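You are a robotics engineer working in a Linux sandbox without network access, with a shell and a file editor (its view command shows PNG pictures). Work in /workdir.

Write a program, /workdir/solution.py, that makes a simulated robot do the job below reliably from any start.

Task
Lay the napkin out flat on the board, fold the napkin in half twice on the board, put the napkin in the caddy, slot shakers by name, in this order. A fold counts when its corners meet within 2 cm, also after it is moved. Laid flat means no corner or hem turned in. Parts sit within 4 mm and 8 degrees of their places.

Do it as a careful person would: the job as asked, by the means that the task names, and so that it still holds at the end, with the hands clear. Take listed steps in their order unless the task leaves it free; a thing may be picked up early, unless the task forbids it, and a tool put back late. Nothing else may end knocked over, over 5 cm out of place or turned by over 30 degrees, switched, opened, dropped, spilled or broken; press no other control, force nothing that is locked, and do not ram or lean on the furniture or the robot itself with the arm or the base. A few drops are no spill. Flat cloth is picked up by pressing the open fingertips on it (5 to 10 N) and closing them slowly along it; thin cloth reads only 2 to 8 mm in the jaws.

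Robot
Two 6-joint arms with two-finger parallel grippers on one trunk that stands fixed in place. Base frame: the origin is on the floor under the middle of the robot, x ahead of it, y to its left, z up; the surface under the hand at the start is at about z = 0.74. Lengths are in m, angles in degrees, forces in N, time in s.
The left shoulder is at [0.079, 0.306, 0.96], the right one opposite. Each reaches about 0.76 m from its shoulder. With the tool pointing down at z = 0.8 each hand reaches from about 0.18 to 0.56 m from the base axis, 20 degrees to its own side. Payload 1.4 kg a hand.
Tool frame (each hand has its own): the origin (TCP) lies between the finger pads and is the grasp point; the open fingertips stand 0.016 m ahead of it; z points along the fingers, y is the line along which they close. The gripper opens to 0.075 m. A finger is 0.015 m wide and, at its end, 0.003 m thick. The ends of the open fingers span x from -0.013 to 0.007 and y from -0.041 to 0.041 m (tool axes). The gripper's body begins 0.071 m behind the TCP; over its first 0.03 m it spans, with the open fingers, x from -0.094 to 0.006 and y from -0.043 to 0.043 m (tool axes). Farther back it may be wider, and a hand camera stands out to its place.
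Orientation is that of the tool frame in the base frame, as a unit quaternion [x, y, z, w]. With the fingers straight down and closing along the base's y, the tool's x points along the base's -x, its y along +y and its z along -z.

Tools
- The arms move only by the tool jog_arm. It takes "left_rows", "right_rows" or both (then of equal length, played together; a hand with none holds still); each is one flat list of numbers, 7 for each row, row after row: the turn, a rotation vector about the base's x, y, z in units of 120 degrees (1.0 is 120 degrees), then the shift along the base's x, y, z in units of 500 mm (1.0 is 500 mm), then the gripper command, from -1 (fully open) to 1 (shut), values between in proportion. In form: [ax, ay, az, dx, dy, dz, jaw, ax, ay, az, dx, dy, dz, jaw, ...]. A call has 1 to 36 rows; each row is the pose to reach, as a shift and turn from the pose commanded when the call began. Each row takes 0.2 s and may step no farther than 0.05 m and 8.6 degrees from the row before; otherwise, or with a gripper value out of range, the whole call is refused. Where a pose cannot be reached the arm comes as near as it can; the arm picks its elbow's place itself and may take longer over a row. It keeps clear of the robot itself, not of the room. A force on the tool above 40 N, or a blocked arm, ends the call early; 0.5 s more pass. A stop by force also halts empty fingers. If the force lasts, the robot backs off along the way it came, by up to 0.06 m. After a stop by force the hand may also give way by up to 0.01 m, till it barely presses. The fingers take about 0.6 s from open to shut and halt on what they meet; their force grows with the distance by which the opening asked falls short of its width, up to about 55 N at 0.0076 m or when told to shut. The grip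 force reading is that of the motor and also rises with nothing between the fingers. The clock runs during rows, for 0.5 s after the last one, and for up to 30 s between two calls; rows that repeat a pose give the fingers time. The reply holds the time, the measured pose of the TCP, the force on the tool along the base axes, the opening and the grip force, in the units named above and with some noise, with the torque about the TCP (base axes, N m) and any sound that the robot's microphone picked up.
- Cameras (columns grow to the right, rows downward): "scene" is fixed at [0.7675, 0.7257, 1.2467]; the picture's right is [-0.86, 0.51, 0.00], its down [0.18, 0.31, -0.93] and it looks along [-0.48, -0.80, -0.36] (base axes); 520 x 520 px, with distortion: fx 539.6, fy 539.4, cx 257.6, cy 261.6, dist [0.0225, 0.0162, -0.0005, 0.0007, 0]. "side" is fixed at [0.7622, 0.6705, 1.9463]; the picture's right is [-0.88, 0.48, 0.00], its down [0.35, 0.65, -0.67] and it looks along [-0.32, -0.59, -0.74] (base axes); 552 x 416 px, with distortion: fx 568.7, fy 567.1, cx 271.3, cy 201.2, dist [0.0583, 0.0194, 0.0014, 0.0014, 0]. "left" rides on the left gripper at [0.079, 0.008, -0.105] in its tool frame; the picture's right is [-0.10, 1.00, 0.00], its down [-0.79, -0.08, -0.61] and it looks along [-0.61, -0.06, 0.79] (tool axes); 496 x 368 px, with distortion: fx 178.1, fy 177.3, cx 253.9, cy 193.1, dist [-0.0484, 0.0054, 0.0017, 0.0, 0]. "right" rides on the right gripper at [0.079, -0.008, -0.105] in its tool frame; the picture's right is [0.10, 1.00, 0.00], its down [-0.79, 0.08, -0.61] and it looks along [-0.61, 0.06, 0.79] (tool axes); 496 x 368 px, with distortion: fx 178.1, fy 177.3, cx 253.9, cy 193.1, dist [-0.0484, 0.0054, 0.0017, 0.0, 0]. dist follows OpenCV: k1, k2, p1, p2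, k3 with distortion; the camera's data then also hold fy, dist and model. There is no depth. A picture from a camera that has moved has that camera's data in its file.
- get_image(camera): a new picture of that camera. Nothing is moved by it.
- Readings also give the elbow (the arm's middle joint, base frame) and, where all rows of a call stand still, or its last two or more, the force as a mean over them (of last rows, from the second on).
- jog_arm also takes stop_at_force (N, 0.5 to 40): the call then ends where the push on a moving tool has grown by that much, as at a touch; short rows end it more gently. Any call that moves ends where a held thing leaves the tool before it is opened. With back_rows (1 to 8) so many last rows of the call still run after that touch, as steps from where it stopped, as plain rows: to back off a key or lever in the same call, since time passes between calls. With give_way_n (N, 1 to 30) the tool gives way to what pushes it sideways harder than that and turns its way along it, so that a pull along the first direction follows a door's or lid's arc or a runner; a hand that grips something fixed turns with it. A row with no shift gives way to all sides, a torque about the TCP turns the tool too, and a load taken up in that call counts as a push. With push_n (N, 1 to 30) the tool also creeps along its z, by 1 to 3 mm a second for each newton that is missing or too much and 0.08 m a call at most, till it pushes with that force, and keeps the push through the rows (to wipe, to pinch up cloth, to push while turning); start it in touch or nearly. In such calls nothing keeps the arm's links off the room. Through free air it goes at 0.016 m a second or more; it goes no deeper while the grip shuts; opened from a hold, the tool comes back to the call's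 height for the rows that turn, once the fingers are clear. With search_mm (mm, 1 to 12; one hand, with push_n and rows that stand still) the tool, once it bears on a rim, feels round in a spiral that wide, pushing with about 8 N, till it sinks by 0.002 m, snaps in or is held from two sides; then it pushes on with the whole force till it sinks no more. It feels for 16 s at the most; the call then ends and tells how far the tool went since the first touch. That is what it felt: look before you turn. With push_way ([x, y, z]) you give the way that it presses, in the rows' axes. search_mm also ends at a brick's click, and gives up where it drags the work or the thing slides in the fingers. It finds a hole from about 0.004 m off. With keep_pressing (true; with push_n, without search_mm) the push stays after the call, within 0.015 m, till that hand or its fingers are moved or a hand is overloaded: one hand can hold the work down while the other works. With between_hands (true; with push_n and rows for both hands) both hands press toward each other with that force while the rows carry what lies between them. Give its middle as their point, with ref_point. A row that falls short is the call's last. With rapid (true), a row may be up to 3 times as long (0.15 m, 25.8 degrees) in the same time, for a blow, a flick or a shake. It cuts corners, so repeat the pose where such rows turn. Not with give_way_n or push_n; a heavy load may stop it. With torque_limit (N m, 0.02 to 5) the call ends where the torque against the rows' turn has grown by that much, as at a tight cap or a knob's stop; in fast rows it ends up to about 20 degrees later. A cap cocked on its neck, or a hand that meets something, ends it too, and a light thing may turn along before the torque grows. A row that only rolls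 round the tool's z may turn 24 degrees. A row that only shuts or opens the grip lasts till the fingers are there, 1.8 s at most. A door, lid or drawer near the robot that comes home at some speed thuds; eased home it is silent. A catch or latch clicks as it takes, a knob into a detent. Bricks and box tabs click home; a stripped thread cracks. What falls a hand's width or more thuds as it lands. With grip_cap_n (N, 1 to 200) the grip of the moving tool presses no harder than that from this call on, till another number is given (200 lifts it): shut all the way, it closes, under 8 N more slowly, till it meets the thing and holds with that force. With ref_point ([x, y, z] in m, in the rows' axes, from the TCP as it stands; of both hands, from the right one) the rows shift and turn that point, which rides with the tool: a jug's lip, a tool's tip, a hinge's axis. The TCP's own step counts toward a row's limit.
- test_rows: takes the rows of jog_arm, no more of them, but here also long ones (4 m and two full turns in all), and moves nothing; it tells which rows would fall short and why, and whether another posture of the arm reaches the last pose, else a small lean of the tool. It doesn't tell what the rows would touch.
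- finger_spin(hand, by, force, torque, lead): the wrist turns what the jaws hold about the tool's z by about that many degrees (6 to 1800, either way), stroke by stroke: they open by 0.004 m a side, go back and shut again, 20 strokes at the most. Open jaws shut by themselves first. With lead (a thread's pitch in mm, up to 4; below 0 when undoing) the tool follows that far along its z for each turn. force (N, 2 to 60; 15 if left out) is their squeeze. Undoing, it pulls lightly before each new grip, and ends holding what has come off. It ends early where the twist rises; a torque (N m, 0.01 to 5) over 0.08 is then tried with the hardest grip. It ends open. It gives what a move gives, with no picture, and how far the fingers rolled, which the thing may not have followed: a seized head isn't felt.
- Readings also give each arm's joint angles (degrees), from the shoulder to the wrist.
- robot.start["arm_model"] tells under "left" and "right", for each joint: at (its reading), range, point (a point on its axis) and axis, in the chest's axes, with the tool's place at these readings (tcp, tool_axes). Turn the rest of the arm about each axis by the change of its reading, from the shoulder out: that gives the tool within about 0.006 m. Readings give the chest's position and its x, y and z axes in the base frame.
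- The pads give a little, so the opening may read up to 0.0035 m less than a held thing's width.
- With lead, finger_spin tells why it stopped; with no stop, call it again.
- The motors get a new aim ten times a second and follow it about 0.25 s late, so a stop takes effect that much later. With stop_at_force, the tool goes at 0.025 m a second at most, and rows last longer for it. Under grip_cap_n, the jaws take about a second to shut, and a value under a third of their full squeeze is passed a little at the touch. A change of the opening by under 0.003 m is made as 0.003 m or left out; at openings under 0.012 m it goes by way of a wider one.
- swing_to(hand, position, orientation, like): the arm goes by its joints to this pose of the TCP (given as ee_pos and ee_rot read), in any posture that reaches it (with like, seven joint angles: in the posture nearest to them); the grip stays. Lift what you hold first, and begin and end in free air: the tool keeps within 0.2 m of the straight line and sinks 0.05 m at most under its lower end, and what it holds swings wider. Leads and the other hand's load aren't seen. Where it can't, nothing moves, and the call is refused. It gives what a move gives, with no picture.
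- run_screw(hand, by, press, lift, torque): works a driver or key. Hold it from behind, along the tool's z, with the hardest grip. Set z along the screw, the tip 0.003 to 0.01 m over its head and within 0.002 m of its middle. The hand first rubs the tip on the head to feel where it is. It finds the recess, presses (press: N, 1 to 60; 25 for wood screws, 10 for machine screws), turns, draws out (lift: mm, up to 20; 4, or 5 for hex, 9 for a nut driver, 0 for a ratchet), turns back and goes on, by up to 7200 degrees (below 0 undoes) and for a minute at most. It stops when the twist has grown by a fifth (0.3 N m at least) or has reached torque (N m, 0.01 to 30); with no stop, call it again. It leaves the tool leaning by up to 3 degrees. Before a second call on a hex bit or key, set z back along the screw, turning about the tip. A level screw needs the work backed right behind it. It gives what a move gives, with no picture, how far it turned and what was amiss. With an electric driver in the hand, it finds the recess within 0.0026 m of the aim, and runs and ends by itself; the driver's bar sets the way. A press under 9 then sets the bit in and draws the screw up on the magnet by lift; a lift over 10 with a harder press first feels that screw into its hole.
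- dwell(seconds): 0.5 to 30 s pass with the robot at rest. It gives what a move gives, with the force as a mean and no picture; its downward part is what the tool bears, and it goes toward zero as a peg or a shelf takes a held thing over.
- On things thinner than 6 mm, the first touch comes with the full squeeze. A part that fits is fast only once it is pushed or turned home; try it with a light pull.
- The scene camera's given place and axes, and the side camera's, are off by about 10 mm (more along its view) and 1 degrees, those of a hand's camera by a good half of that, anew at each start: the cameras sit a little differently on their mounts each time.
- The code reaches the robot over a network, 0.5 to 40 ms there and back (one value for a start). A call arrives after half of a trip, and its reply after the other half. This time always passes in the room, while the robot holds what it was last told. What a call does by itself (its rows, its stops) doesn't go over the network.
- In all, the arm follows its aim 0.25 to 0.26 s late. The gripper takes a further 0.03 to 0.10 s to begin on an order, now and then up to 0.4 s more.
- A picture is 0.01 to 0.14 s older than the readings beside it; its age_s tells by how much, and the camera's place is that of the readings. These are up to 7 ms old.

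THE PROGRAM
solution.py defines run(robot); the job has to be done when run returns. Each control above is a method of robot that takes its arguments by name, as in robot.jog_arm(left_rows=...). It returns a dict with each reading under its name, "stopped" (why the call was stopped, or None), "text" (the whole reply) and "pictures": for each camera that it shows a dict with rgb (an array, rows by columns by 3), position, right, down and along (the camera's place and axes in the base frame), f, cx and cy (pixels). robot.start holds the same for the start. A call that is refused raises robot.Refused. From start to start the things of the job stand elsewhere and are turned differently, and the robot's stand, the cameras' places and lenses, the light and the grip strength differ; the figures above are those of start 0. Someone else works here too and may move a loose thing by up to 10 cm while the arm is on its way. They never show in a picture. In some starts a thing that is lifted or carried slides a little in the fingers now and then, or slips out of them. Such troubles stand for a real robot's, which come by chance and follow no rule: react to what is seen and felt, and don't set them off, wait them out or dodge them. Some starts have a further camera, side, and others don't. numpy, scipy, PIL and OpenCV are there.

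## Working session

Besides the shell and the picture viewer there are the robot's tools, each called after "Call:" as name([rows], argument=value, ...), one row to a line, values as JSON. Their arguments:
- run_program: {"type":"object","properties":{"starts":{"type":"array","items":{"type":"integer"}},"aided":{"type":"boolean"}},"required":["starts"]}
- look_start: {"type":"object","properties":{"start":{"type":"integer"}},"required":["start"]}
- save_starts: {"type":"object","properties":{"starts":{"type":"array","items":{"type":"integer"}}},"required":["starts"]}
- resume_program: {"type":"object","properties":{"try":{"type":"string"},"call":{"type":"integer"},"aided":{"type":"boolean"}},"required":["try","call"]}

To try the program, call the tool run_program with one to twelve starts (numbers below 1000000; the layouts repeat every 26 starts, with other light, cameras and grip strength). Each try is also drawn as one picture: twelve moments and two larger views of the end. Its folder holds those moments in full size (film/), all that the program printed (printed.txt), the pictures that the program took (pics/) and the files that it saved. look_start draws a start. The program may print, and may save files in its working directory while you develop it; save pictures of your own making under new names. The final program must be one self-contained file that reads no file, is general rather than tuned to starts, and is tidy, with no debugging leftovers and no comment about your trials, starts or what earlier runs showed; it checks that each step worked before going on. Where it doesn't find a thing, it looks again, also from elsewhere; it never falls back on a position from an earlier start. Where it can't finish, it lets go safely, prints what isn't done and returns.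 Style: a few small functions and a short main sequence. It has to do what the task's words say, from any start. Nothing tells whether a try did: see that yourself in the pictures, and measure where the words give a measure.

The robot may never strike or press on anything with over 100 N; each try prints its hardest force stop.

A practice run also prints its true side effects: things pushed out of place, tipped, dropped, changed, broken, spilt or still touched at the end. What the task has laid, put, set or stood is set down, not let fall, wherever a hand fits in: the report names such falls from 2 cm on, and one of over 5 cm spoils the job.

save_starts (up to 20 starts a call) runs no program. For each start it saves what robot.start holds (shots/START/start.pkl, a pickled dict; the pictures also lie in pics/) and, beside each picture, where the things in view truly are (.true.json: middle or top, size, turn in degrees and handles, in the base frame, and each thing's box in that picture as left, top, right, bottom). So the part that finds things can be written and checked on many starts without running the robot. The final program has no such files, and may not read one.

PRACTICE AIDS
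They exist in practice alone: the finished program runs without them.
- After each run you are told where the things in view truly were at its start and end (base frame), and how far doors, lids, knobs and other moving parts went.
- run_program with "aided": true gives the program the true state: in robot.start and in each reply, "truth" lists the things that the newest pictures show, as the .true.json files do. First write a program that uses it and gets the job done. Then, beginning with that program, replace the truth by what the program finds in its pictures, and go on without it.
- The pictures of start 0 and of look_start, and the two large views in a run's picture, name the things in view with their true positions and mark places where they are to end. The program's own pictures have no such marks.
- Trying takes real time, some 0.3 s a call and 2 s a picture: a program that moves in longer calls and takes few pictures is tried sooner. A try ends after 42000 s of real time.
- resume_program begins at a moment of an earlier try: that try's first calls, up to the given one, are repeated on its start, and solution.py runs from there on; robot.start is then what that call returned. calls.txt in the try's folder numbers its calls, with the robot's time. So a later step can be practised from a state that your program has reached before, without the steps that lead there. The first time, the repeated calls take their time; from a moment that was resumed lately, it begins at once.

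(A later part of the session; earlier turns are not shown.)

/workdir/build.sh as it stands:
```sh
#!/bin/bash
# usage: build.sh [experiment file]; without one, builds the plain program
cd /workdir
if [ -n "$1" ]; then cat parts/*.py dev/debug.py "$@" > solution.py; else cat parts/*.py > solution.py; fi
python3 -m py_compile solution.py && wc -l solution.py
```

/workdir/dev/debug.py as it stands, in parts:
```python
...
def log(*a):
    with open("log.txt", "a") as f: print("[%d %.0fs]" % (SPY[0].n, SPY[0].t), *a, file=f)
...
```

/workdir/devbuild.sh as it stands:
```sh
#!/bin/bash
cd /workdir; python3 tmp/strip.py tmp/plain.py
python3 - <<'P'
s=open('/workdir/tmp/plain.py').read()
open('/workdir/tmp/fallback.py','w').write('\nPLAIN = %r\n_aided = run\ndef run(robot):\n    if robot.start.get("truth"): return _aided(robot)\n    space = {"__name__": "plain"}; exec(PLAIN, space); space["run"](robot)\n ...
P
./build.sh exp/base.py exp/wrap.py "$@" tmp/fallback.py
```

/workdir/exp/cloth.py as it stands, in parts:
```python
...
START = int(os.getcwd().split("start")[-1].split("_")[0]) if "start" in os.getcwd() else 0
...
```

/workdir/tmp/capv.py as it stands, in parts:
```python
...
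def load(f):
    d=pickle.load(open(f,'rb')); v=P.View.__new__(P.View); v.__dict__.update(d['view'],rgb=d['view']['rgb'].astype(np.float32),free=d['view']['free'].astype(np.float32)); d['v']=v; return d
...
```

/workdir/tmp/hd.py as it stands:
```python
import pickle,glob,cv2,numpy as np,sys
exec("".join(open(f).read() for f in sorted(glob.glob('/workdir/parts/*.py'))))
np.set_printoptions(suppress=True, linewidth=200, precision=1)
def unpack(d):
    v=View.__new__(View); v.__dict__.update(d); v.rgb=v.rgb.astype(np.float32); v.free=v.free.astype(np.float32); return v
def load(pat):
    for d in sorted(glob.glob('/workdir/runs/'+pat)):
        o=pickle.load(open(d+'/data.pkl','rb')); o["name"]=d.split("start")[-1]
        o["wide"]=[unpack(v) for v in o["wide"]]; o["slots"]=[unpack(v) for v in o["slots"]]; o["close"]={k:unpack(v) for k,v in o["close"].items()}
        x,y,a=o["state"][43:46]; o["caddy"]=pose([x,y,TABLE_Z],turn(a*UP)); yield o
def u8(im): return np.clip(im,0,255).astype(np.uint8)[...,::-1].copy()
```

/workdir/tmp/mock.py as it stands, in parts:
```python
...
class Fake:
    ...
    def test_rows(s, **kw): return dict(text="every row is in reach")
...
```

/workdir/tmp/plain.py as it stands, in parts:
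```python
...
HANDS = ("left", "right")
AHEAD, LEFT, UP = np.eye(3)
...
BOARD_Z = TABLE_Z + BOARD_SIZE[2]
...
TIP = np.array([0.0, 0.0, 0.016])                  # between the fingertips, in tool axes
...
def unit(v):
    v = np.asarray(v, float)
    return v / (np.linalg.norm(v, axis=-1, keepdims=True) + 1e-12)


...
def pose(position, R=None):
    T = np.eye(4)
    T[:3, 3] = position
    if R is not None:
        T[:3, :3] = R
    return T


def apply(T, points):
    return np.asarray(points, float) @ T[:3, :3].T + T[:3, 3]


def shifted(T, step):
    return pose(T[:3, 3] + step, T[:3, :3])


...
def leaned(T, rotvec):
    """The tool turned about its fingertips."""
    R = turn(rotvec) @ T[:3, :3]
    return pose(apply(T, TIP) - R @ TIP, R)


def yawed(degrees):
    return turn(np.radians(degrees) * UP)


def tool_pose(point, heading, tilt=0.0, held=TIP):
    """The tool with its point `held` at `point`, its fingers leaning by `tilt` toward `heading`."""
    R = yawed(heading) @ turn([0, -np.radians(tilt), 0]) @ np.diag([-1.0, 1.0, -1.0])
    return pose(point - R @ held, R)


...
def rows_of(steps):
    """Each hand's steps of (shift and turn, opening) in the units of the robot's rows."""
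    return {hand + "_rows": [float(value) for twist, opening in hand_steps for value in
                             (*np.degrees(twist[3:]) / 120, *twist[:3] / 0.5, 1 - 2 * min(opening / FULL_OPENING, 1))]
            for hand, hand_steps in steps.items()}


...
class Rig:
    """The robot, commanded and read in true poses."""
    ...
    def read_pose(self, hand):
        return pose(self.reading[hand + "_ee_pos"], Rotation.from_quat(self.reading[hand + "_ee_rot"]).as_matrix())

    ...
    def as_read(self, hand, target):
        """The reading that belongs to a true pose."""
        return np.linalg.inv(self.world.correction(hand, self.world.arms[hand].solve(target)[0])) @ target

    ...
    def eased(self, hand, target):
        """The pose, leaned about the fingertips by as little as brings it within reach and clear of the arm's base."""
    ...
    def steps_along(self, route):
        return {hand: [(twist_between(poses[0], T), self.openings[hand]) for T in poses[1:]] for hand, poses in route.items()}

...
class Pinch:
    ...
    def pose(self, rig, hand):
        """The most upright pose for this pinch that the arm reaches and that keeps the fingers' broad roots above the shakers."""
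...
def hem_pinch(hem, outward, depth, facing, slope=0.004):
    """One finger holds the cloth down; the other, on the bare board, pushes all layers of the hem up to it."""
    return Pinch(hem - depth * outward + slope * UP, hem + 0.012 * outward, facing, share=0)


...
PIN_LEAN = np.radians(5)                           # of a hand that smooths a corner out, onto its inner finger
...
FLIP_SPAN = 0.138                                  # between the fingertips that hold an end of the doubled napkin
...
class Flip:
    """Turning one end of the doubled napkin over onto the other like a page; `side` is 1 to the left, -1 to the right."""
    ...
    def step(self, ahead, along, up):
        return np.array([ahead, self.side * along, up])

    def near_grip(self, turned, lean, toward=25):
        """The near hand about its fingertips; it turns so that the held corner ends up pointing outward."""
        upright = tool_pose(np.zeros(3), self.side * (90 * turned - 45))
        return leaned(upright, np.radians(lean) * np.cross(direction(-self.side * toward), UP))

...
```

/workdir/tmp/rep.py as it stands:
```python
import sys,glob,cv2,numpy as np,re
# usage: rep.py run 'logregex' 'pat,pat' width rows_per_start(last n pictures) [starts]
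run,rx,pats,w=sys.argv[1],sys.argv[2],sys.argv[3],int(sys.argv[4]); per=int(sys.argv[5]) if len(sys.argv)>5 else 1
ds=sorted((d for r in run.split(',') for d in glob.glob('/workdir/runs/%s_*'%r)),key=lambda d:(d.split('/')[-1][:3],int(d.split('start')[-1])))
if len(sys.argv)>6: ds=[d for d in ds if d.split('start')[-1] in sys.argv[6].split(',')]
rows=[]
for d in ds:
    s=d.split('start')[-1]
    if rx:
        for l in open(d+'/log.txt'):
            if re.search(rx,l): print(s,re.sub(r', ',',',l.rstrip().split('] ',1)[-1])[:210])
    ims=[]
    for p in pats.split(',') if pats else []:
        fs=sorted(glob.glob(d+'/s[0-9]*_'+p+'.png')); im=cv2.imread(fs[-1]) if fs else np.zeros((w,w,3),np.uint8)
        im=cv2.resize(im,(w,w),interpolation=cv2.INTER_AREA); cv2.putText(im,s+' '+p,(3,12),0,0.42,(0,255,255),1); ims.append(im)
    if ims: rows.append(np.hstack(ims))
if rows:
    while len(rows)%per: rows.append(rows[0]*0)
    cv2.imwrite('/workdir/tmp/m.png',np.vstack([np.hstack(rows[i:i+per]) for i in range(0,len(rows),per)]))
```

```bash
cd /workdir; cat tmp/corner.py; python3 tmp/corner.py 124,125 | tail -3
```

```text
exec(open('/workdir/tmp/hd.py').read())
import re
tiles=[]
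for d in sorted(sum((glob.glob('/workdir/runs/%s_start*'%r) for r in sys.argv[1].split(',')),[])):
    fs=sorted(glob.glob(d+'/k*_square.pkl'))
    if not fs: continue
    o=pickle.load(open(fs[0],'rb')); C=o['C']; V=[unpack(v) for v in o['views']]
    side=1 if o['state'][41]>0.02 else -1; order=[0,3,2,1] if side==-1 else [1,2,3,0]
    if max(np.linalg.norm(a-b) for a in C for b in C)>0.09: continue
    mid=C[order[0]]+[0.025,-side*0.025,0]
    g=Grid(mid,(0.12,0.12),0.0005); v=V[0]
    im=np.clip(g.picture(v,BOARD_Z+0.008)[0]*1.2,0,255).astype(np.uint8)[...,::-1].copy()
    for k,col in zip(order,((255,0,0),(255,255,0),(0,255,0),(0,255,255))):
        c=C[k]; c=v.place+(c-v.place)*(BOARD_Z+0.008-v.place[2])/(c[2]-v.place[2]); cv2.circle(im,tuple(int(x) for x in g.cell(c)[::-1]),3,col,-1)
    im=np.ascontiguousarray(im[::-1,::-1]); cv2.putText(im,d[-4:]+' z%d,%d'%tuple((C[order[2:],2]-BOARD_Z)*1000),(3,14),0,0.5,(0,0,0),2); tiles.append(im)
while len(tiles)%7: tiles.append(tiles[0]*0)
cv2.imwrite('/workdir/tmp/m.png',np.vstack([np.hstack(tiles[i:i+7]) for i in range(0,len(tiles),7)]))
```

View /workdir/tmp/m.png

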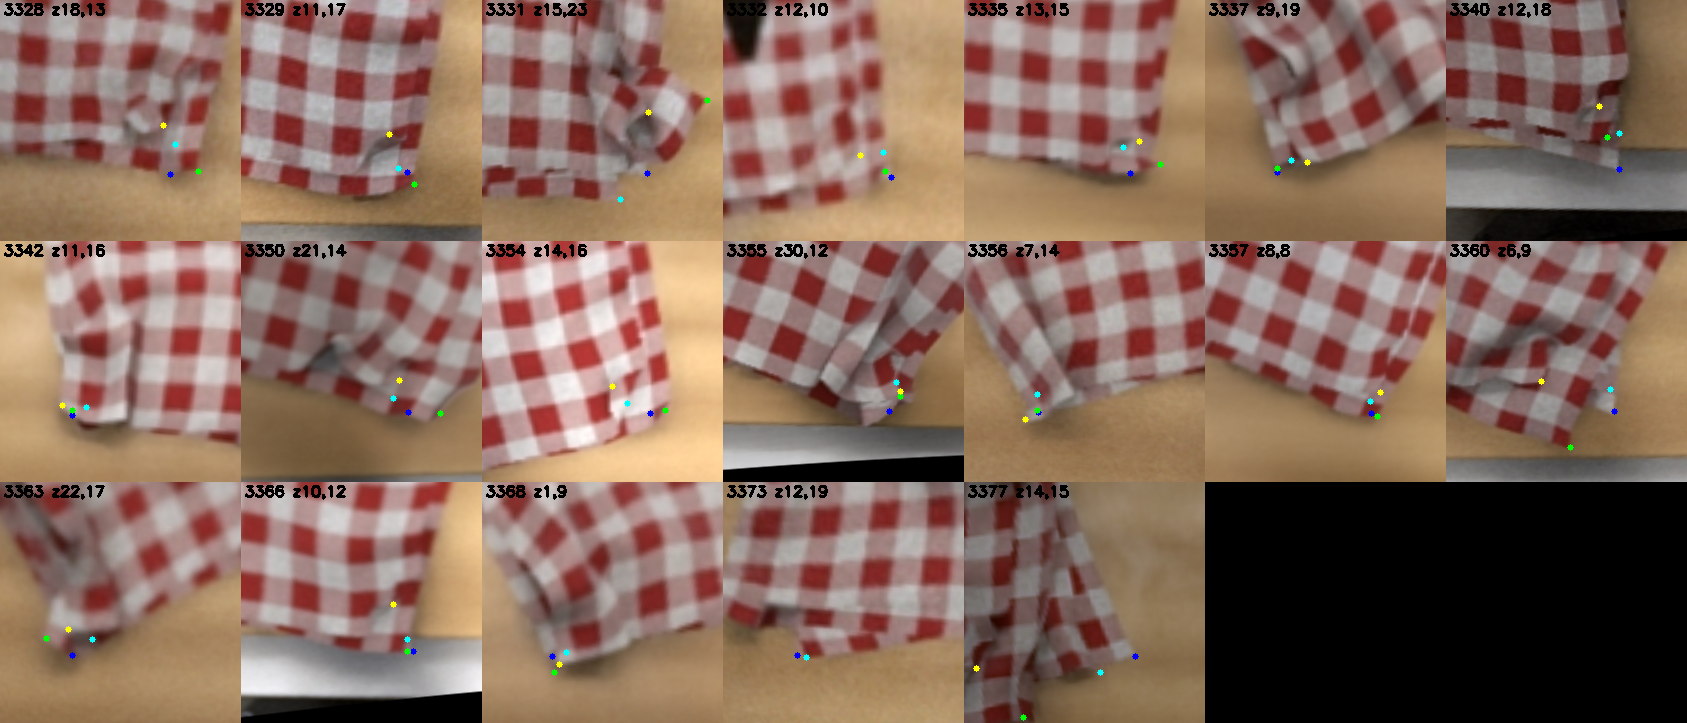

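```bash
cd /workdir; for d in runs/12[45]_*; do echo "${d#runs/} L$(( ${d##*start} % 26 )) $(grep -o 'side -\?1' $d/log.txt | head -1) $(grep -o '=square.*\|closed.*\|=swivelled.*\|=caddy.*' $d/log.txt | sed 's/\[\[.*spread/ /; s/open.*top/t/' | tr '\n' ' ')"; done; for s in 125_start3356 125_start3368; do echo == $s; awk '/=square/{f=1} f{print} /in caddy/{exit}' runs/$s/log.txt | grep -v "checkpoint\|@peek\|rock\|few edges" | cut -c1-220; done; python3 tmp/rep.py 125 '' 'square,swivelled,pheldC,pcarried' 330 1 3356,3368,3363,3354
```

```text
124_start3328 L0 side -1 =square   29 t 22 closed 41 truly 40 =swivelled   31 t 19 closed -61 truly -61 =caddy   29 t 16 
124_start3329 L1 side -1 =square   28 t 30 closed 38 truly 41 =swivelled   28 t 23 closed -53 truly -52 =caddy   30 t 10 
124_start3331 L3 side -1 =square   61 t 35 closed 45 truly 46 =swivelled   62 t 35 closed -52 truly -51 =caddy   58 t 19 
124_start3332 L4 side -1 =square   20 t 26 closed 55 truly 59 =swivelled   20 t 18 closed -62 truly -61 =caddy   17 t 13 
124_start3333 L5 side 1 =square   123 t 33 closed -32 truly -28 closed -31 truly -29 =caddy   124 t 35 closed -30 truly -29 =caddy   129 t 17 
124_start3334 L6 side -1 =square   206 t 27 closed 23 truly 43 =swivelled   205 t 26 closed -63 truly -49 =caddy   203 t 13 
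124_start3335 L7 side -1 =square   21 t 22 closed 37 truly 42 =swivelled   21 t 19 closed -54 truly -51 =caddy   18 t 15 
124_start3337 L9 side 1 =square   24 t 33 closed -24 truly -22 =swivelled   26 t 31 closed -68 truly -65 =caddy   30 t 12 
124_start3340 L12 side -1 =square   37 t 34 closed 41 truly 41 =swivelled   35 t 35 closed -60 truly -58 =caddy   31 t 15 
124_start3341 L13 side -1 =square   127 t 20 closed 59 truly 70 =swivelled   127 t 19 closed -56 truly -45 =caddy   129 t 8 
124_start3342 L14 side 1 =square   17 t 23 closed -50 truly -47 =caddy   20 t 10 
124_start3350 L22 side -1 =square   27 t 24 closed 29 truly 27 =swivelled   27 t 23 closed -56 truly -59 =caddy   28 t 16 
125_start3354 L0 side -1 =square   28 t 21 closed 61 truly 62 =swivelled   30 t 19 closed -67 truly -65 =caddy   30 t 11 
125_start3355 L1 side -1 =square   30 t 30 closed 25 truly 25 =swivelled   30 t 30 closed -51 truly -50 =caddy   38 t 16 
125_start3356 L2 side 1 =square   17 t 28 closed -27 truly -23 =swivelled   27 t 25 closed -72 truly -69 =caddy   48 t 12 
125_start3357 L3 side -1 =square   12 t 26 closed 23 truly 26 =swivelled   12 t 17 closed -46 truly -46 =caddy   10 t 21 
125_start3359 L5 side 1 closed -41 truly -36 =caddy   76 t 15 
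125_start3360 L6 side -1 =square   41 t 26 closed 26 truly 30 =swivelled   41 t 26 closed -61 truly -57 =caddy   38 t 13 
125_start3363 L9 side 1 =square   29 t 36 closed -16 truly -16 =swivelled   28 t 35 closed -67 truly -65 =caddy   31 t 17 
125_start3366 L12 side -1 =square   28 t 27 closed 39 truly 39 =swivelled   27 t 18 closed -66 truly -66 =caddy   27 t 22 
125_start3367 L13 side -1 closed 50 truly 18 =swivelled   181 t 35 closed -55 truly -91 =caddy   175 t 15 
125_start3368 L14 side 1 =square   11 t 24 closed -32 truly -25 =caddy   30 t 11 
125_start3373 L19 side 1 =square   52 t 35 closed -43 truly -41 =caddy   50 t 19 
125_start3377 L23 side -1 =square   78 t 31 closed 60 truly 54 =swivelled   78 t 28 closed -74 truly -81 
== 125_start3356
[188 248s] =square [[-146, 75, 14], [-142, 72, 1], [-133, 73, 2], [-141, 71, 7]] pairs [[-5, 4, 7], [-9, -1, -1]] spread 17 open 0.25 top 28
[188 248s] clock 01:57:23 25
[188 248s] closed -27 truly -23
[201 266s] @swivel z[10  1  2  5] open 0.27 err [146   1 127 197] A0.26 [152 152 157 162] a[104  91  97  96]
[202 266s] =swivelled [[-105, 130, 10], [-116, 110, 1], [-110, 104, 2], [-105, 123, 5]] pairs [[0, 7, 5], [-6, 6, -1]] spread 27 open 0.27 top 25
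[202 266s] closed -72 truly -69
[212 284s] pick True [('r', 't12', [5, -3], 0.0024)]
[213 284s] #heldC [[-103, 123, 8], [-116, 101, 1], [-109, 96, 2], [-103, 117, 4]] tips [[-245, 425, 207], [-44, -43, 14]] [0.0, 0.0024]
[215 290s] #carried [[-38, -233, -8], [-75, -249, -13], [-70, -259, -14], [-30, -230, -12]] tips [[-245, 425, 207], [-62, -431, 0]] [0.0, 0.0024]
[221 302s] =caddy [[-40, -231, -8], [-77, -248, -13], [-71, -258, -14], [-32, -230, -14]] pairs [[-8, -1, 6], [-6, 10, 1]] spread 48 open 0.27 top 12
[222 302s] in caddy [[20, 126, 8], [-17, 109, 3], [-11, 99, 2], [28, 127, 2]]
== 125_start3368
[240 295s] =square [[-81, -4, 9], [-75, -1, 1], [-73, -8, 2], [-83, -2, 1]] pairs [[2, -2, 8], [-2, 7, -1]] spread 11 open 0.26 top 24
[240 295s] clock 02:03:15 27
[240 295s] closed -32 truly -25
[255 314s] pick True [('l', 't2', [-3, 0], 0.0027)]
[256 314s] #heldC [[-82, -8, 9], [-73, -6, 1], [-71, -13, 2], [-80, -1, 1]] tips [[70, -79, 18], [-129, -712, 208]] [0.0027, 0.0302]
[258 323s] #carried [[-31, -268, 0], [-31, -282, -13], [-38, -287, -11], [-13, -272, -14]] tips [[-78, -444, 8], [-129, -712, 208]] [0.0027, 0.0302]
[264 332s] =caddy [[-31, -267, -2], [-30, -282, -13], [-38, -287, -11], [-12, -272, -15]] pairs [[-19, 5, 13], [8, 5, -2]] spread 30 open 0.27 top 11
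[265 332s] in caddy [[19, 105, 14], [20, 90, 3], [12, 85, 5], [38, 99, 1]]
```

View /workdir/tmp/m.png

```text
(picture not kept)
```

```bash
cd /workdir; cat dev/debug.py | cut -c1-220 | head -90; ls exp | tr '\n' ' '; python3 - <<'P'
import pickle,glob,re,numpy as np
out=[]
for d in sorted(glob.glob('/workdir/runs/12[2-5]_*')):
    L=open(d+'/log.txt').read(); side=int(re.search(r'side (-?1)',L).group(1))
    m=list(re.finditer(r'\[ *(\d+) +\d+s\] #low (\[\[.*?\]\]) tips (\[\[.*?\]\])',L))
    if not m: continue
    m=m[-1]; k=pickle.load(open(sorted(glob.glob(d+'/k*_peek.pkl'))[-1],'rb')); B=k['state'][40:42]
    tips=np.array(eval(m.group(3)))[:,:2]/1000+B; near,far=tips[::side]
    yaw=np.degrees(np.arctan2(*(far-near)[::-1]))
    out.append((int(d[-4:]),side,round(float(near[0]),3),round(float(near[1]),3),int(round(yaw)),'meet' in L[m.end():m.end()+600]))
print(len(out)); print(out); open('/workdir/tmp/lows.txt','w').write(repr(out))
P
```

```text
# ---- development only
import pickle, os, time, sys, traceback
np.set_printoptions(suppress=True, linewidth=200, precision=3)
class Spy:
    def __init__(s, robot):
        s.r, s.start, s.Refused, s.n = robot, robot.start, robot.Refused, 0
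        s.truth = robot.start.get("truth"); s.calls = []; s.t = 0; s.boards = [t for t in s.truth or [] if t["name"] == "board"]
    def __getattr__(s, name):
        def call(**kw):
            if s.t > CAP[0] or time.time() > WALL[0]: raise TimeoutError("cap")
            r = getattr(s.r, name)(**kw); s.n += 1; s.t = r.get("t", s.t)
            if r.get("truth"): s.truth = r["truth"]
            s.boards = s.boards or [t for t in s.truth or [] if t["name"] == "board"]
            if r.get("stopped"): log("STOPPED", r["stopped"])
            for k in r:
                if "out of reach" in k or "short" in k: log(k, r[k])
            s.calls.append((name, kw, {k: v for k, v in r.items() if k != "pictures"}))
            return r
        return call
SPY = [None]; CAP = [1500]; WALL = [time.time() + 1e5]
def log(*a):
    with open("log.txt", "a") as f: print("[%d %.0fs]" % (SPY[0].n, SPY[0].t), *a, file=f)
def truth(name, key="centre"):
    v = np.array([t[key] for t in SPY[0].truth if t["name"] == name and key in t][0])
    if RIG and key in ("centre", "top", "own_corners", "corners"):
        b = [t for t in SPY[0].boards if "yaw" in t][0]
        v = apply(RIG[0].world.frame("board") @ np.linalg.inv(pose([*b.get("top", b.get("centre"))[:2], TABLE_Z], turn(np.radians(b["yaw"] + 90) * UP))), v)
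    return v
RIG = []; LIGHT = [None]
def snap(tag, cams=("scene",)):
    for c in cams:
        if c in ("side",) and c not in SIDE: continue
        im = SPY[0].get_image(camera=c)["pictures"][c]["rgb"]
        cv2.imwrite("s%03d_%s_%s.png" % (SPY[0].n, tag, c), im[..., ::-1])
    t = [t for t in SPY[0].truth or [] if t["name"] == "napkin"]
    if t: log("snap", tag, t[0]["own_corners"], {k: v for k, v in t[0].items() if k not in ("own_corners", "corners", "name")})
SIDE = ["side"]
def keep(tag, obj):
    pickle.dump(obj.__dict__ if isinstance(obj, View) else obj, open("k%03d_%s.pkl" % (SPY[0].n, tag), "wb"))
def checkpoint(rig, **extra):
    pickle.dump(({k: v for k, v in rig.__dict__.items() if k not in ("robot", "world")}, rig.world.state, rig.world.covariance, dict(extra, start=LIGHT[0], boards=SPY[0].boards)), open("cp%03d.pkl" % SPY[0].n, "wb"))
    log("checkpoint")
def restore(robot, path, start):
    class R0: pass
    d, state, covariance, extra = pickle.load(open(path, "rb"))
    r0 = R0(); r0.start = extra.get("start") or pickle.load(open("/workdir/shots/%d/start.pkl" % start, "rb")); LIGHT[0] = dict(r0.start, pictures={})
    rig = Rig(r0); rig.world.state, rig.world.covariance = state, covariance
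    if extra.get("boards"): SPY[0].boards = extra["boards"]
    rig.__dict__.update(d); rig.robot = robot
    RIG[:] = [rig]
    if 'left_ee_pos' in robot.start: rig.reading = robot.start
    return rig, extra
def run(robot):
    SPY[0] = Spy(robot); LIGHT[0] = dict(robot.start, pictures={})
    try: experiment(SPY[0])
    except Exception: log(traceback.format_exc())
    finally: pickle.dump(SPY[0].calls, open("calls.pkl", "wb"))
base.py cloth.py common.py e1.py e10.py e11.py e12.py e13.py e14.py e15.py e16.py e17.py e18.py e19.py e2.py e20.py e21.py e3.py e4.py e5.py e6.py e7.py e8.py e9.py f1.py f2.py f3.py f4.py f5.py f6.py f7.py g1.py g2.py g3.py g4.py g5.py h1.py p1.py p10.py p11.py p12.py p13.py p14.py p15.py p16.py p17.py p18.py p19.py p2.py p3.py p4.py p5.py p6.py p7.py p8.py p9.py q1.py q2.py r1.py r2.py r3.py r4.py r5.py r6.py r7.py r8.py r9.py s1.py wrap.py 41
[(3276, -1, 0.3, -0.25, 12, True), (3277, -1, 0.356, -0.137, 12, False), (3278, 1, 0.393, 0.137, 5, False), (3279, -1, 0.316, -0.188, 0, True), (3282, -1, 0.37, -0.217, 21, False), (3283, -1, 0.353, -0.112, -1, True), (3285, 1, 0.361, 0.183, 6, True), (3287, -1, 0.377, -0.179, -2, False), (3289, -1, 0.306, -0.249, -1, False), (3298, -1, 0.327, -0.221, 8, False), (3302, -1, 0.337, -0.231, 16, False), (3303, -1, 0.362, -0.081, -10, False), (3304, 1, 0.432, 0.149, 4, False), (3306, -1, 0.325, -0.263, 20, False), (3311, 1, 0.361, 0.196, 1, False), (3314, -1, 0.383, -0.201, -12, False), (3317, -1, 0.353, -0.125, 10, False), (3321, 1, 0.37, 0.134, -3, True), (3328, -1, 0.374, -0.232, 4, False), (3329, -1, 0.352, -0.1, -2, False), (3331, -1, 0.378, -0.179, 6, False), (3332, -1, 0.332, -0.262, 20, False), (3333, 1, 0.364, 0.284, -3, False), (3334, -1, 0.382, -0.148, 13, False), (3335, -1, 0.332, -0.105, -3, True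), (3337, 1, 0.333, 0.192, 7, False), (3340, -1, 0.35, -0.15, 2, True), (3341, -1, 0.318, -0.267, 19, False), (3342, 1, 0.346, 0.232, -10, False), (3350, -1, 0.328, -0.202, -7, False), (3354, -1, 0.31, -0.263, 18, False), (3355, -1, 0.331, -0.112, -12, False), (3356, 1, 0.392, 0.159, 5, False), (3357, -1, 0.35, -0.175, -4, False), (3360, -1, 0.352, -0.176, -6, False), (3363, 1, 0.348, 0.19, 13, False), (3366, -1, 0.356, -0.185, 6, False), (3367, -1, 0.274, -0.22, 10, False), (3368, 1, 0.336, 0.222, -1, False), (3373, 1, 0.378, 0.12, -6, True), (3377, -1, 0.274, -0.197, 17, False)]
```

```bash
cd /workdir; cat > exp/t1.py <<P
LOWS = $(cat tmp/lows.txt)
import re
def failing(rig, paths):
    route = {h: [rig.read_pose(h)] + [rig.as_read(h, rig.eased(h, T)) for T in p] for h, p in paths.items()}
    text = rig.robot.test_rows(**rows_of(rig.steps_along(route)))["text"]
    return sorted({int(x) for m in re.finditer(r"would fall short row ([\d, ]+)\(row \d+: the arm would meet", text) for x in re.findall(r"\d+", m.group(1))})
WAYS = [[(0, 0, .045, 0), (.02, -.13, .11, 0)], [(.03, 0, .045, 0), (.05, -.13, .11, 0)], [(.01, -.03, .03, 0), (.02, -.13, .11, 0)],
        [(.015, -.025, .025, 0), (.03, -.07, .04, 0), (.02, -.15, .11, 0)], [(.01, -.02, .035, 25), (.02, -.13, .11, 50)], [(.01, -.02, .035, -25), (.02, -.13, .11, -40)],
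        [(.015, 0, .035, 30), (.02, -.03, .07, 60), (.02, -.13, .11, 60)]]
def experiment(robot):
    rig = Rig(robot)
    for name, side, x, y, yaw, bad in LOWS[START % 6::6]:
        flip = Flip.__new__(Flip); flip.rig, flip.side = rig, side; near, far = HANDS[::side]
        frame = pose([x, y, BOARD_Z + 0.022], yawed(yaw)); out = []
        for lean in (32, 39, 46, 53):
            N = frame @ flip.near_grip(1, lean); F = frame @ tool_pose(FLIP_SPAN * AHEAD, -30 * side)
            brush = shifted(rig.eased(far, F), flip.step(0.01, 0.02, 0)); line = ""
            pinch = hem_pinch(frame[:3, 3], frame[:3, :3] @ unit(flip.step(-1, 1, 0)), 0.027, 45 * side, -0.039 * PIN_LEAN); T = pinch.pose(rig, near)
            P = shifted(T, frame[:3, 3] - apply(T, TIP))
            for way in WAYS:
                fs = [shifted(F, flip.step(0, -0.25, 0.15)), shifted(F, flip.step(0, -0.2, 0.05)), shifted(F, flip.step(0, -0.05, 0)), F, brush]
                prev = np.zeros(4)
                for w in way:
                    for s in (0.33, 0.66, 1):
                        v = prev + s * (np.array(w) - prev); fs.append(shifted(leaned(brush, np.radians(v[3] * side) * UP), flip.step(*v[:3])))
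                    prev = np.array(w)
                ns = [shifted(N, 0.1 * UP)] + [N] * (len(fs) - 1)
                f = [r for r in failing(rig, {near: ns + [P], far: fs + fs[-1:]}) if r > 3]
                line += "." if not f else "L" if f[0] == 4 else "B" if f[0] == 5 else "P" if f[0] > len(fs) else "x"
            out.append(line)
        log(name, side, x, y, yaw, "BAD" if bad else "   ", *out)
P
./devbuild.sh exp/t1.py
```

```text
2133 solution.py
undefined set()
unused []
```

Call:
run_program(starts=[3354,3355,3356,3357,3359,3328], aided=true)

```text
start 3354: the program ran to its end; ended at 153 s after 196 calls; force stops 0; side effects: none; picture: runs/126_start3354/film.png
truly, at the start (base frame, m): napkin middle [0.439, -0.191, 0.775], its own corners [[0.583, -0.25, 0.775], [0.532, -0.058, 0.763], [0.321, -0.192, 0.763], [0.35, -0.325, 0.763]], 45% lying open; board top [0.41, -0.222, 0.762], turned -89.0 degrees; caddy top [0.353, -0.57, 0.746], turned -90.0 degrees; cheese shaker middle [0.553, 0.094, 0.778], turned 83.0 degrees; chili shaker middle [0.3, 0.094, 0.788], turned 155.0 degrees; basil shaker middle [0.451, 0.136, 0.788], turned 156.0 degrees; garlic shaker middle [0.352, 0.026, 0.788], turned -140.0 degrees; fennel shaker middle [0.382, 0.163, 0.788], turned 89.0 degrees; board middle [0.41, -0.222, 0.751], turned -89.0 degrees; caddy middle [0.389, -0.57, 0.755], turned -90.0 degrees; shaker stand middle [0.356, 0.102, 0.753], turned -83.0 degrees
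truly, at the end (base frame, m): napkin middle [0.439, -0.191, 0.775], its own corners [[0.583, -0.25, 0.775], [0.532, -0.058, 0.763], [0.321, -0.192, 0.763], [0.35, -0.325, 0.763]], 45% lying open; board top [0.41, -0.222, 0.762], turned -89.0 degrees; caddy top [0.353, -0.57, 0.746], turned -90.0 degrees; cheese shaker middle [0.553, 0.094, 0.778], turned 83.0 degrees; chili shaker middle [0.3, 0.094, 0.788], turned 155.0 degrees; basil shaker middle [0.451, 0.136, 0.788], turned 156.0 degrees; garlic shaker middle [0.352, 0.026, 0.788], turned -140.0 degrees; fennel shaker middle [0.382, 0.163, 0.788], turned 89.0 degrees; board middle [0.41, -0.222, 0.751], turned -89.0 degrees; caddy middle [0.389, -0.57, 0.755], turned -90.0 degrees; shaker stand middle [0.356, 0.102, 0.753], turned -83.0 degrees

start 3355: the program ran to its end; ended at 208 s after 196 calls; force stops 0; side effects: none; picture: runs/126_start3355/film.png
truly, at the start (base frame, m): napkin middle [0.496, -0.012, 0.775], its own corners [[0.64, -0.062, 0.776], [0.584, 0.123, 0.763], [0.383, -0.027, 0.764], [0.418, -0.154, 0.763]], 43% lying open; board top [0.502, -0.015, 0.762], turned -91.0 degrees; caddy top [0.453, -0.37, 0.746], turned -90.0 degrees; cheese shaker middle [0.559, 0.274, 0.788], turned -91.0 degrees; chili shaker middle [0.401, 0.349, 0.788], turned -55.0 degrees; basil shaker middle [0.656, 0.322, 0.778], turned 171.0 degrees; garlic shaker middle [0.388, 0.241, 0.788], turned -71.0 degrees; fennel shaker middle [0.476, 0.354, 0.788], turned 112.0 degrees; board middle [0.502, -0.015, 0.751], turned -91.0 degrees; shaker stand middle [0.47, 0.316, 0.753], turned -91.0 degrees; caddy middle [0.489, -0.37, 0.755], turned -90.0 degrees
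truly, at the end (base frame, m): napkin middle [0.496, -0.012, 0.775], its own corners [[0.64, -0.062, 0.776], [0.584, 0.123, 0.763], [0.383, -0.027, 0.764], [0.418, -0.154, 0.763]], 43% lying open; board top [0.502, -0.015, 0.762], turned -91.0 degrees; caddy top [0.453, -0.37, 0.746], turned -90.0 degrees; cheese shaker middle [0.559, 0.274, 0.788], turned -91.0 degrees; chili shaker middle [0.401, 0.349, 0.788], turned -55.0 degrees; basil shaker middle [0.656, 0.322, 0.778], turned 171.0 degrees; garlic shaker middle [0.388, 0.241, 0.788], turned -71.0 degrees; fennel shaker middle [0.476, 0.354, 0.788], turned 112.0 degrees; board middle [0.502, -0.015, 0.751], turned -91.0 degrees; shaker stand middle [0.47, 0.316, 0.753], turned -91.0 degrees; caddy middle [0.489, -0.37, 0.755], turned -90.0 degrees

start 3356: the program ran to its end; ended at 229 s after 196 calls; force stops 0; side effects: none; picture: runs/126_start3356/film.png
truly, at the start (base frame, m): napkin middle [0.481, 0.127, 0.775], its own corners [[0.637, 0.094, 0.763], [0.554, 0.27, 0.763], [0.365, 0.101, 0.765], [0.424, -0.023, 0.763]], 45% lying open; board top [0.515, 0.082, 0.762], turned -90.0 degrees; caddy top [0.453, -0.27, 0.746], turned -90.0 degrees; cheese shaker middle [0.625, 0.341, 0.788], turned 95.0 degrees; chili shaker middle [0.319, 0.401, 0.778], turned -155.0 degrees; basil shaker middle [0.598, 0.429, 0.788], turned 10.0 degrees; garlic shaker middle [0.419, 0.372, 0.788], turned -5.0 degrees; fennel shaker middle [0.486, 0.45, 0.788], turned 114.0 degrees; board middle [0.515, 0.082, 0.751], turned -90.0 degrees; caddy middle [0.489, -0.27, 0.755], turned -90.0 degrees; shaker stand middle [0.518, 0.405, 0.753], turned -88.0 degrees
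truly, at the end (base frame, m): napkin middle [0.481, 0.127, 0.775], its own corners [[0.637, 0.094, 0.763], [0.554, 0.27, 0.763], [0.365, 0.101, 0.765], [0.424, -0.023, 0.763]], 45% lying open; board top [0.515, 0.082, 0.762], turned -90.0 degrees; caddy top [0.453, -0.27, 0.746], turned -90.0 degrees; cheese shaker middle [0.625, 0.341, 0.788], turned 95.0 degrees; chili shaker middle [0.319, 0.401, 0.778], turned -155.0 degrees; basil shaker middle [0.598, 0.429, 0.788], turned 10.0 degrees; garlic shaker middle [0.419, 0.372, 0.788], turned -5.0 degrees; fennel shaker middle [0.486, 0.45, 0.788], turned 114.0 degrees; board middle [0.515, 0.082, 0.751], turned -90.0 degrees; caddy middle [0.489, -0.27, 0.755], turned -90.0 degrees; shaker stand middle [0.518, 0.405, 0.753], turned -88.0 degrees

start 3357: the program ran to its end; ended at 208 s after 196 calls; force stops 0; side effects: none; picture: runs/126_start3357/film.png
truly, at the start (base frame, m): napkin middle [0.457, -0.03, 0.777], its own corners [[0.617, -0.03, 0.776], [0.494, 0.124, 0.763], [0.33, -0.081, 0.767], [0.425, -0.174, 0.763]], 41% lying open; board top [0.463, -0.058, 0.762], turned -92.0 degrees; caddy top [0.403, -0.42, 0.746], turned -90.0 degrees; cheese shaker middle [0.551, 0.263, 0.788], turned -9.0 degrees; chili shaker middle [0.356, 0.306, 0.788], turned -79.0 degrees; basil shaker middle [0.509, 0.315, 0.788], turned 32.0 degrees; garlic shaker middle [0.33, 0.196, 0.788], turned 52.0 degrees; fennel shaker middle [0.422, 0.328, 0.788], turned -25.0 degrees; board middle [0.463, -0.058, 0.751], turned -92.0 degrees; shaker stand middle [0.432, 0.283, 0.753], turned -79.0 degrees; caddy middle [0.439, -0.42, 0.755], turned -90.0 degrees
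truly, at the end (base frame, m): napkin middle [0.457, -0.03, 0.777], its own corners [[0.617, -0.03, 0.776], [0.494, 0.124, 0.763], [0.33, -0.081, 0.767], [0.425, -0.174, 0.763]], 41% lying open; board top [0.463, -0.058, 0.762], turned -92.0 degrees; caddy top [0.403, -0.42, 0.746], turned -90.0 degrees; cheese shaker middle [0.551, 0.263, 0.788], turned -9.0 degrees; chili shaker middle [0.356, 0.306, 0.788], turned -79.0 degrees; basil shaker middle [0.509, 0.315, 0.788], turned 32.0 degrees; garlic shaker middle [0.33, 0.196, 0.788], turned 52.0 degrees; fennel shaker middle [0.422, 0.328, 0.788], turned -25.0 degrees; board middle [0.463, -0.058, 0.751], turned -92.0 degrees; shaker stand middle [0.432, 0.283, 0.753], turned -79.0 degrees; caddy middle [0.439, -0.42, 0.755], turned -90.0 degrees

start 3359: the program ran to its end; ended at 200 s after 168 calls; force stops 0; side effects: none; picture: runs/126_start3359/film.png
truly, at the start (base frame, m): napkin middle [0.366, 0.384, 0.776], its own corners [[0.508, 0.328, 0.775], [0.465, 0.517, 0.763], [0.239, 0.374, 0.763], [0.28, 0.25, 0.763]], 43% lying open; board top [0.359, 0.344, 0.762], turned -87.0 degrees; caddy top [0.303, -0.02, 0.746], turned -90.0 degrees; cheese shaker middle [0.437, 0.629, 0.788], turned -135.0 degrees; chili shaker middle [0.246, 0.72, 0.788], turned -86.0 degrees; basil shaker middle [0.443, 0.71, 0.788], turned 69.0 degrees; garlic shaker middle [0.234, 0.647, 0.788], turned -176.0 degrees; fennel shaker middle [0.312, 0.719, 0.788], turned 149.0 degrees; caddy middle [0.339, -0.02, 0.755], turned -90.0 degrees; board middle [0.359, 0.344, 0.751], turned -87.0 degrees; shaker stand middle [0.344, 0.686, 0.753], turned -86.0 degrees
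truly, at the end (base frame, m): napkin middle [0.366, 0.384, 0.776], its own corners [[0.508, 0.328, 0.775], [0.465, 0.517, 0.763], [0.239, 0.374, 0.763], [0.28, 0.25, 0.763]], 43% lying open; board top [0.359, 0.344, 0.762], turned -87.0 degrees; caddy top [0.303, -0.02, 0.746], turned -90.0 degrees; cheese shaker middle [0.437, 0.629, 0.788], turned -135.0 degrees; chili shaker middle [0.246, 0.72, 0.788], turned -86.0 degrees; basil shaker middle [0.443, 0.71, 0.788], turned 69.0 degrees; garlic shaker middle [0.234, 0.647, 0.788], turned -176.0 degrees; fennel shaker middle [0.312, 0.719, 0.788], turned 149.0 degrees; caddy middle [0.339, -0.02, 0.755], turned -90.0 degrees; board middle [0.359, 0.344, 0.751], turned -87.0 degrees; shaker stand middle [0.344, 0.686, 0.753], turned -86.0 degrees

start 3328: the program ran to its end; ended at 208 s after 196 calls; force stops 0; side effects: none; picture: runs/126_start3328/film.png
truly, at the start (base frame, m): napkin middle [0.439, -0.191, 0.775], its own corners [[0.583, -0.25, 0.775], [0.532, -0.058, 0.763], [0.321, -0.192, 0.763], [0.35, -0.325, 0.763]], 45% lying open; board top [0.41, -0.222, 0.762], turned -89.0 degrees; caddy top [0.353, -0.57, 0.746], turned -90.0 degrees; cheese shaker middle [0.553, 0.094, 0.778], turned 83.0 degrees; chili shaker middle [0.3, 0.094, 0.788], turned 155.0 degrees; basil shaker middle [0.451, 0.136, 0.788], turned 156.0 degrees; garlic shaker middle [0.352, 0.026, 0.788], turned -140.0 degrees; fennel shaker middle [0.382, 0.163, 0.788], turned 89.0 degrees; board middle [0.41, -0.222, 0.751], turned -89.0 degrees; shaker stand middle [0.356, 0.102, 0.753], turned -83.0 degrees; caddy middle [0.389, -0.57, 0.755], turned -90.0 degrees
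truly, at the end (base frame, m): napkin middle [0.439, -0.191, 0.775], its own corners [[0.583, -0.25, 0.775], [0.532, -0.058, 0.763], [0.321, -0.192, 0.763], [0.35, -0.325, 0.763]], 45% lying open; board top [0.41, -0.222, 0.762], turned -89.0 degrees; caddy top [0.353, -0.57, 0.746], turned -90.0 degrees; cheese shaker middle [0.553, 0.094, 0.778], turned 83.0 degrees; chili shaker middle [0.3, 0.094, 0.788], turned 155.0 degrees; basil shaker middle [0.451, 0.136, 0.788], turned 156.0 degrees; garlic shaker middle [0.352, 0.026, 0.788], turned -140.0 degrees; fennel shaker middle [0.382, 0.163, 0.788], turned 89.0 degrees; board middle [0.41, -0.222, 0.751], turned -89.0 degrees; shaker stand middle [0.356, 0.102, 0.753], turned -83.0 degrees; caddy middle [0.389, -0.57, 0.755], turned -90.0 degrees
```

```bash
cd /workdir; cat runs/126_*/log.txt | grep -v "would fall short\|hand would" | sed 's/^\[[^]]*\] //' | sort -k2,2 -k4,4n | awk '{printf "%-36s", $1" "$2" "$3" "$4" "$5; for(i=6;i<=NF;i++) printf " %s",$i; print ""}'
```

```text
3341 -1 0.318 -0.267 19              ....... ....... ....... .......
3306 -1 0.325 -0.263 20              ....... ....... ....... .......
3354 -1 0.31 -0.263 18               ....... ....... ....... .......
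3332 -1 0.332 -0.262 20              ....... ....... ....... .......
3276 -1 0.3 -0.25 12                 BAD ....... ....... ....... .......
3289 -1 0.306 -0.249 -1              ....... ....... ....... .......
3328 -1 0.374 -0.232 4               ....... ....... ....... .......
3302 -1 0.337 -0.231 16              ....... ....... ....... .......
3298 -1 0.327 -0.221 8               ....... ....... ....... .......
3367 -1 0.274 -0.22 10               ....... ....... ....... .......
3282 -1 0.37 -0.217 21               ....... ....... ....... .......
3350 -1 0.328 -0.202 -7              ....... ....... ....... .......
3314 -1 0.383 -0.201 -12             ....... ....... ....... .......
3377 -1 0.274 -0.197 17              ....... ....... ....... .......
3279 -1 0.316 -0.188 0               BAD ....... ....... ....... .......
3366 -1 0.356 -0.185 6               ....... ....... ....... .......
3287 -1 0.377 -0.179 -2              ....... ....... ....... .......
3331 -1 0.378 -0.179 6               ....... ....... ....... .......
3360 -1 0.352 -0.176 -6              ....... ....... ....... .......
3357 -1 0.35 -0.175 -4               ....... ....... ....... .......
3340 -1 0.35 -0.15 2                 BAD ....... ....... ....... .......
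3334 -1 0.382 -0.148 13              ....... ....... ....... .......
3277 -1 0.356 -0.137 12              ....... ....... ....... .......
3317 -1 0.353 -0.125 10              ....... ....... ....... .......
3283 -1 0.353 -0.112 -1              BAD ....... ....... ....... .......
3355 -1 0.331 -0.112 -12             ....... ....... ....... .......
3335 -1 0.332 -0.105 -3              BAD ....... ....... ....... .......
3329 -1 0.352 -0.1 -2                ....... ....... ....... .......
3303 -1 0.362 -0.081 -10             ....... ....... ....... .......
3373 1 0.378 0.12 -6                 BAD ....... ....... ....... .......
3321 1 0.37 0.134 -3                 BAD ....... ....... ....... .......
3278 1 0.393 0.137 5                 ....... ....... ....... .......
3304 1 0.432 0.149 4                 ....... ....... ....... .......
3356 1 0.392 0.159 5                 ....... ....... ....... .......
3285 1 0.361 0.183 6                 BAD ....... ....... ....... .......
3363 1 0.348 0.19 13                 ....... ....... ....... .......
3337 1 0.333 0.192 7                 ....... ....... ....... .......
3311 1 0.361 0.196 1                 ....... ....... ....... .......
3368 1 0.336 0.222 -1                ....... ....... ....... .......
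3342 1 0.346 0.232 -10               ....... ....... ....... .......
3333 1 0.364 0.284 -3                ....... ....... ....... .......
```

```bash
cd /workdir; grep -h "would" runs/126_start3356/log.txt | head -5 | cut -c1-250; python3 - <<'P'
import pickle
c=pickle.load(open('/workdir/runs/126_start3356/calls.pkl','rb'))
import collections
T=[x[2]['text'] for x in c]
print(collections.Counter('meet' in t for t in T)); print([t for t in T if 'meet' in t][:2]); print(T[0])
P
```

```text
[6 0s] left hand would fall short row 12 (row 12: the arm would meet the other arm; short by 0.006 m and 22.0 degrees; another posture of the arm reaches the last pose)
[13 0s] left hand would fall short row 12 (row 12: the arm would meet the other arm; short by 0.006 m and 22.0 degrees; another posture of the arm reaches the last pose)
[20 0s] left hand would fall short row 12 (row 12: the arm would meet the other arm; short by 0.006 m and 23.0 degrees; another posture of the arm reaches the last pose)
[27 0s] left hand would fall short row 12 (row 12: the arm would meet the other arm; short by 0.006 m and 23.0 degrees; another posture of the arm reaches the last pose)
[36 0s] right hand would fall short row 2, 3, 4, 5, 6, 7, 8, 9, 10, 11 (row 2: the arm would meet the robot's body; short by 0.004 m and 0.0 degrees; another posture of the arm reaches the last pose)
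Counter({False: 155, True: 41})
['left hand would fall short: row 12 (row 12: the arm would meet the other arm; short by 0.006 m and 22.0 degrees; another posture of the arm reaches the last pose)', 'left hand would fall short: row 12 (row 12: the arm would meet the other arm; short by 0.006 m and 22.0 degrees; another posture of the arm reaches the last pose)']
every row is in reach
```

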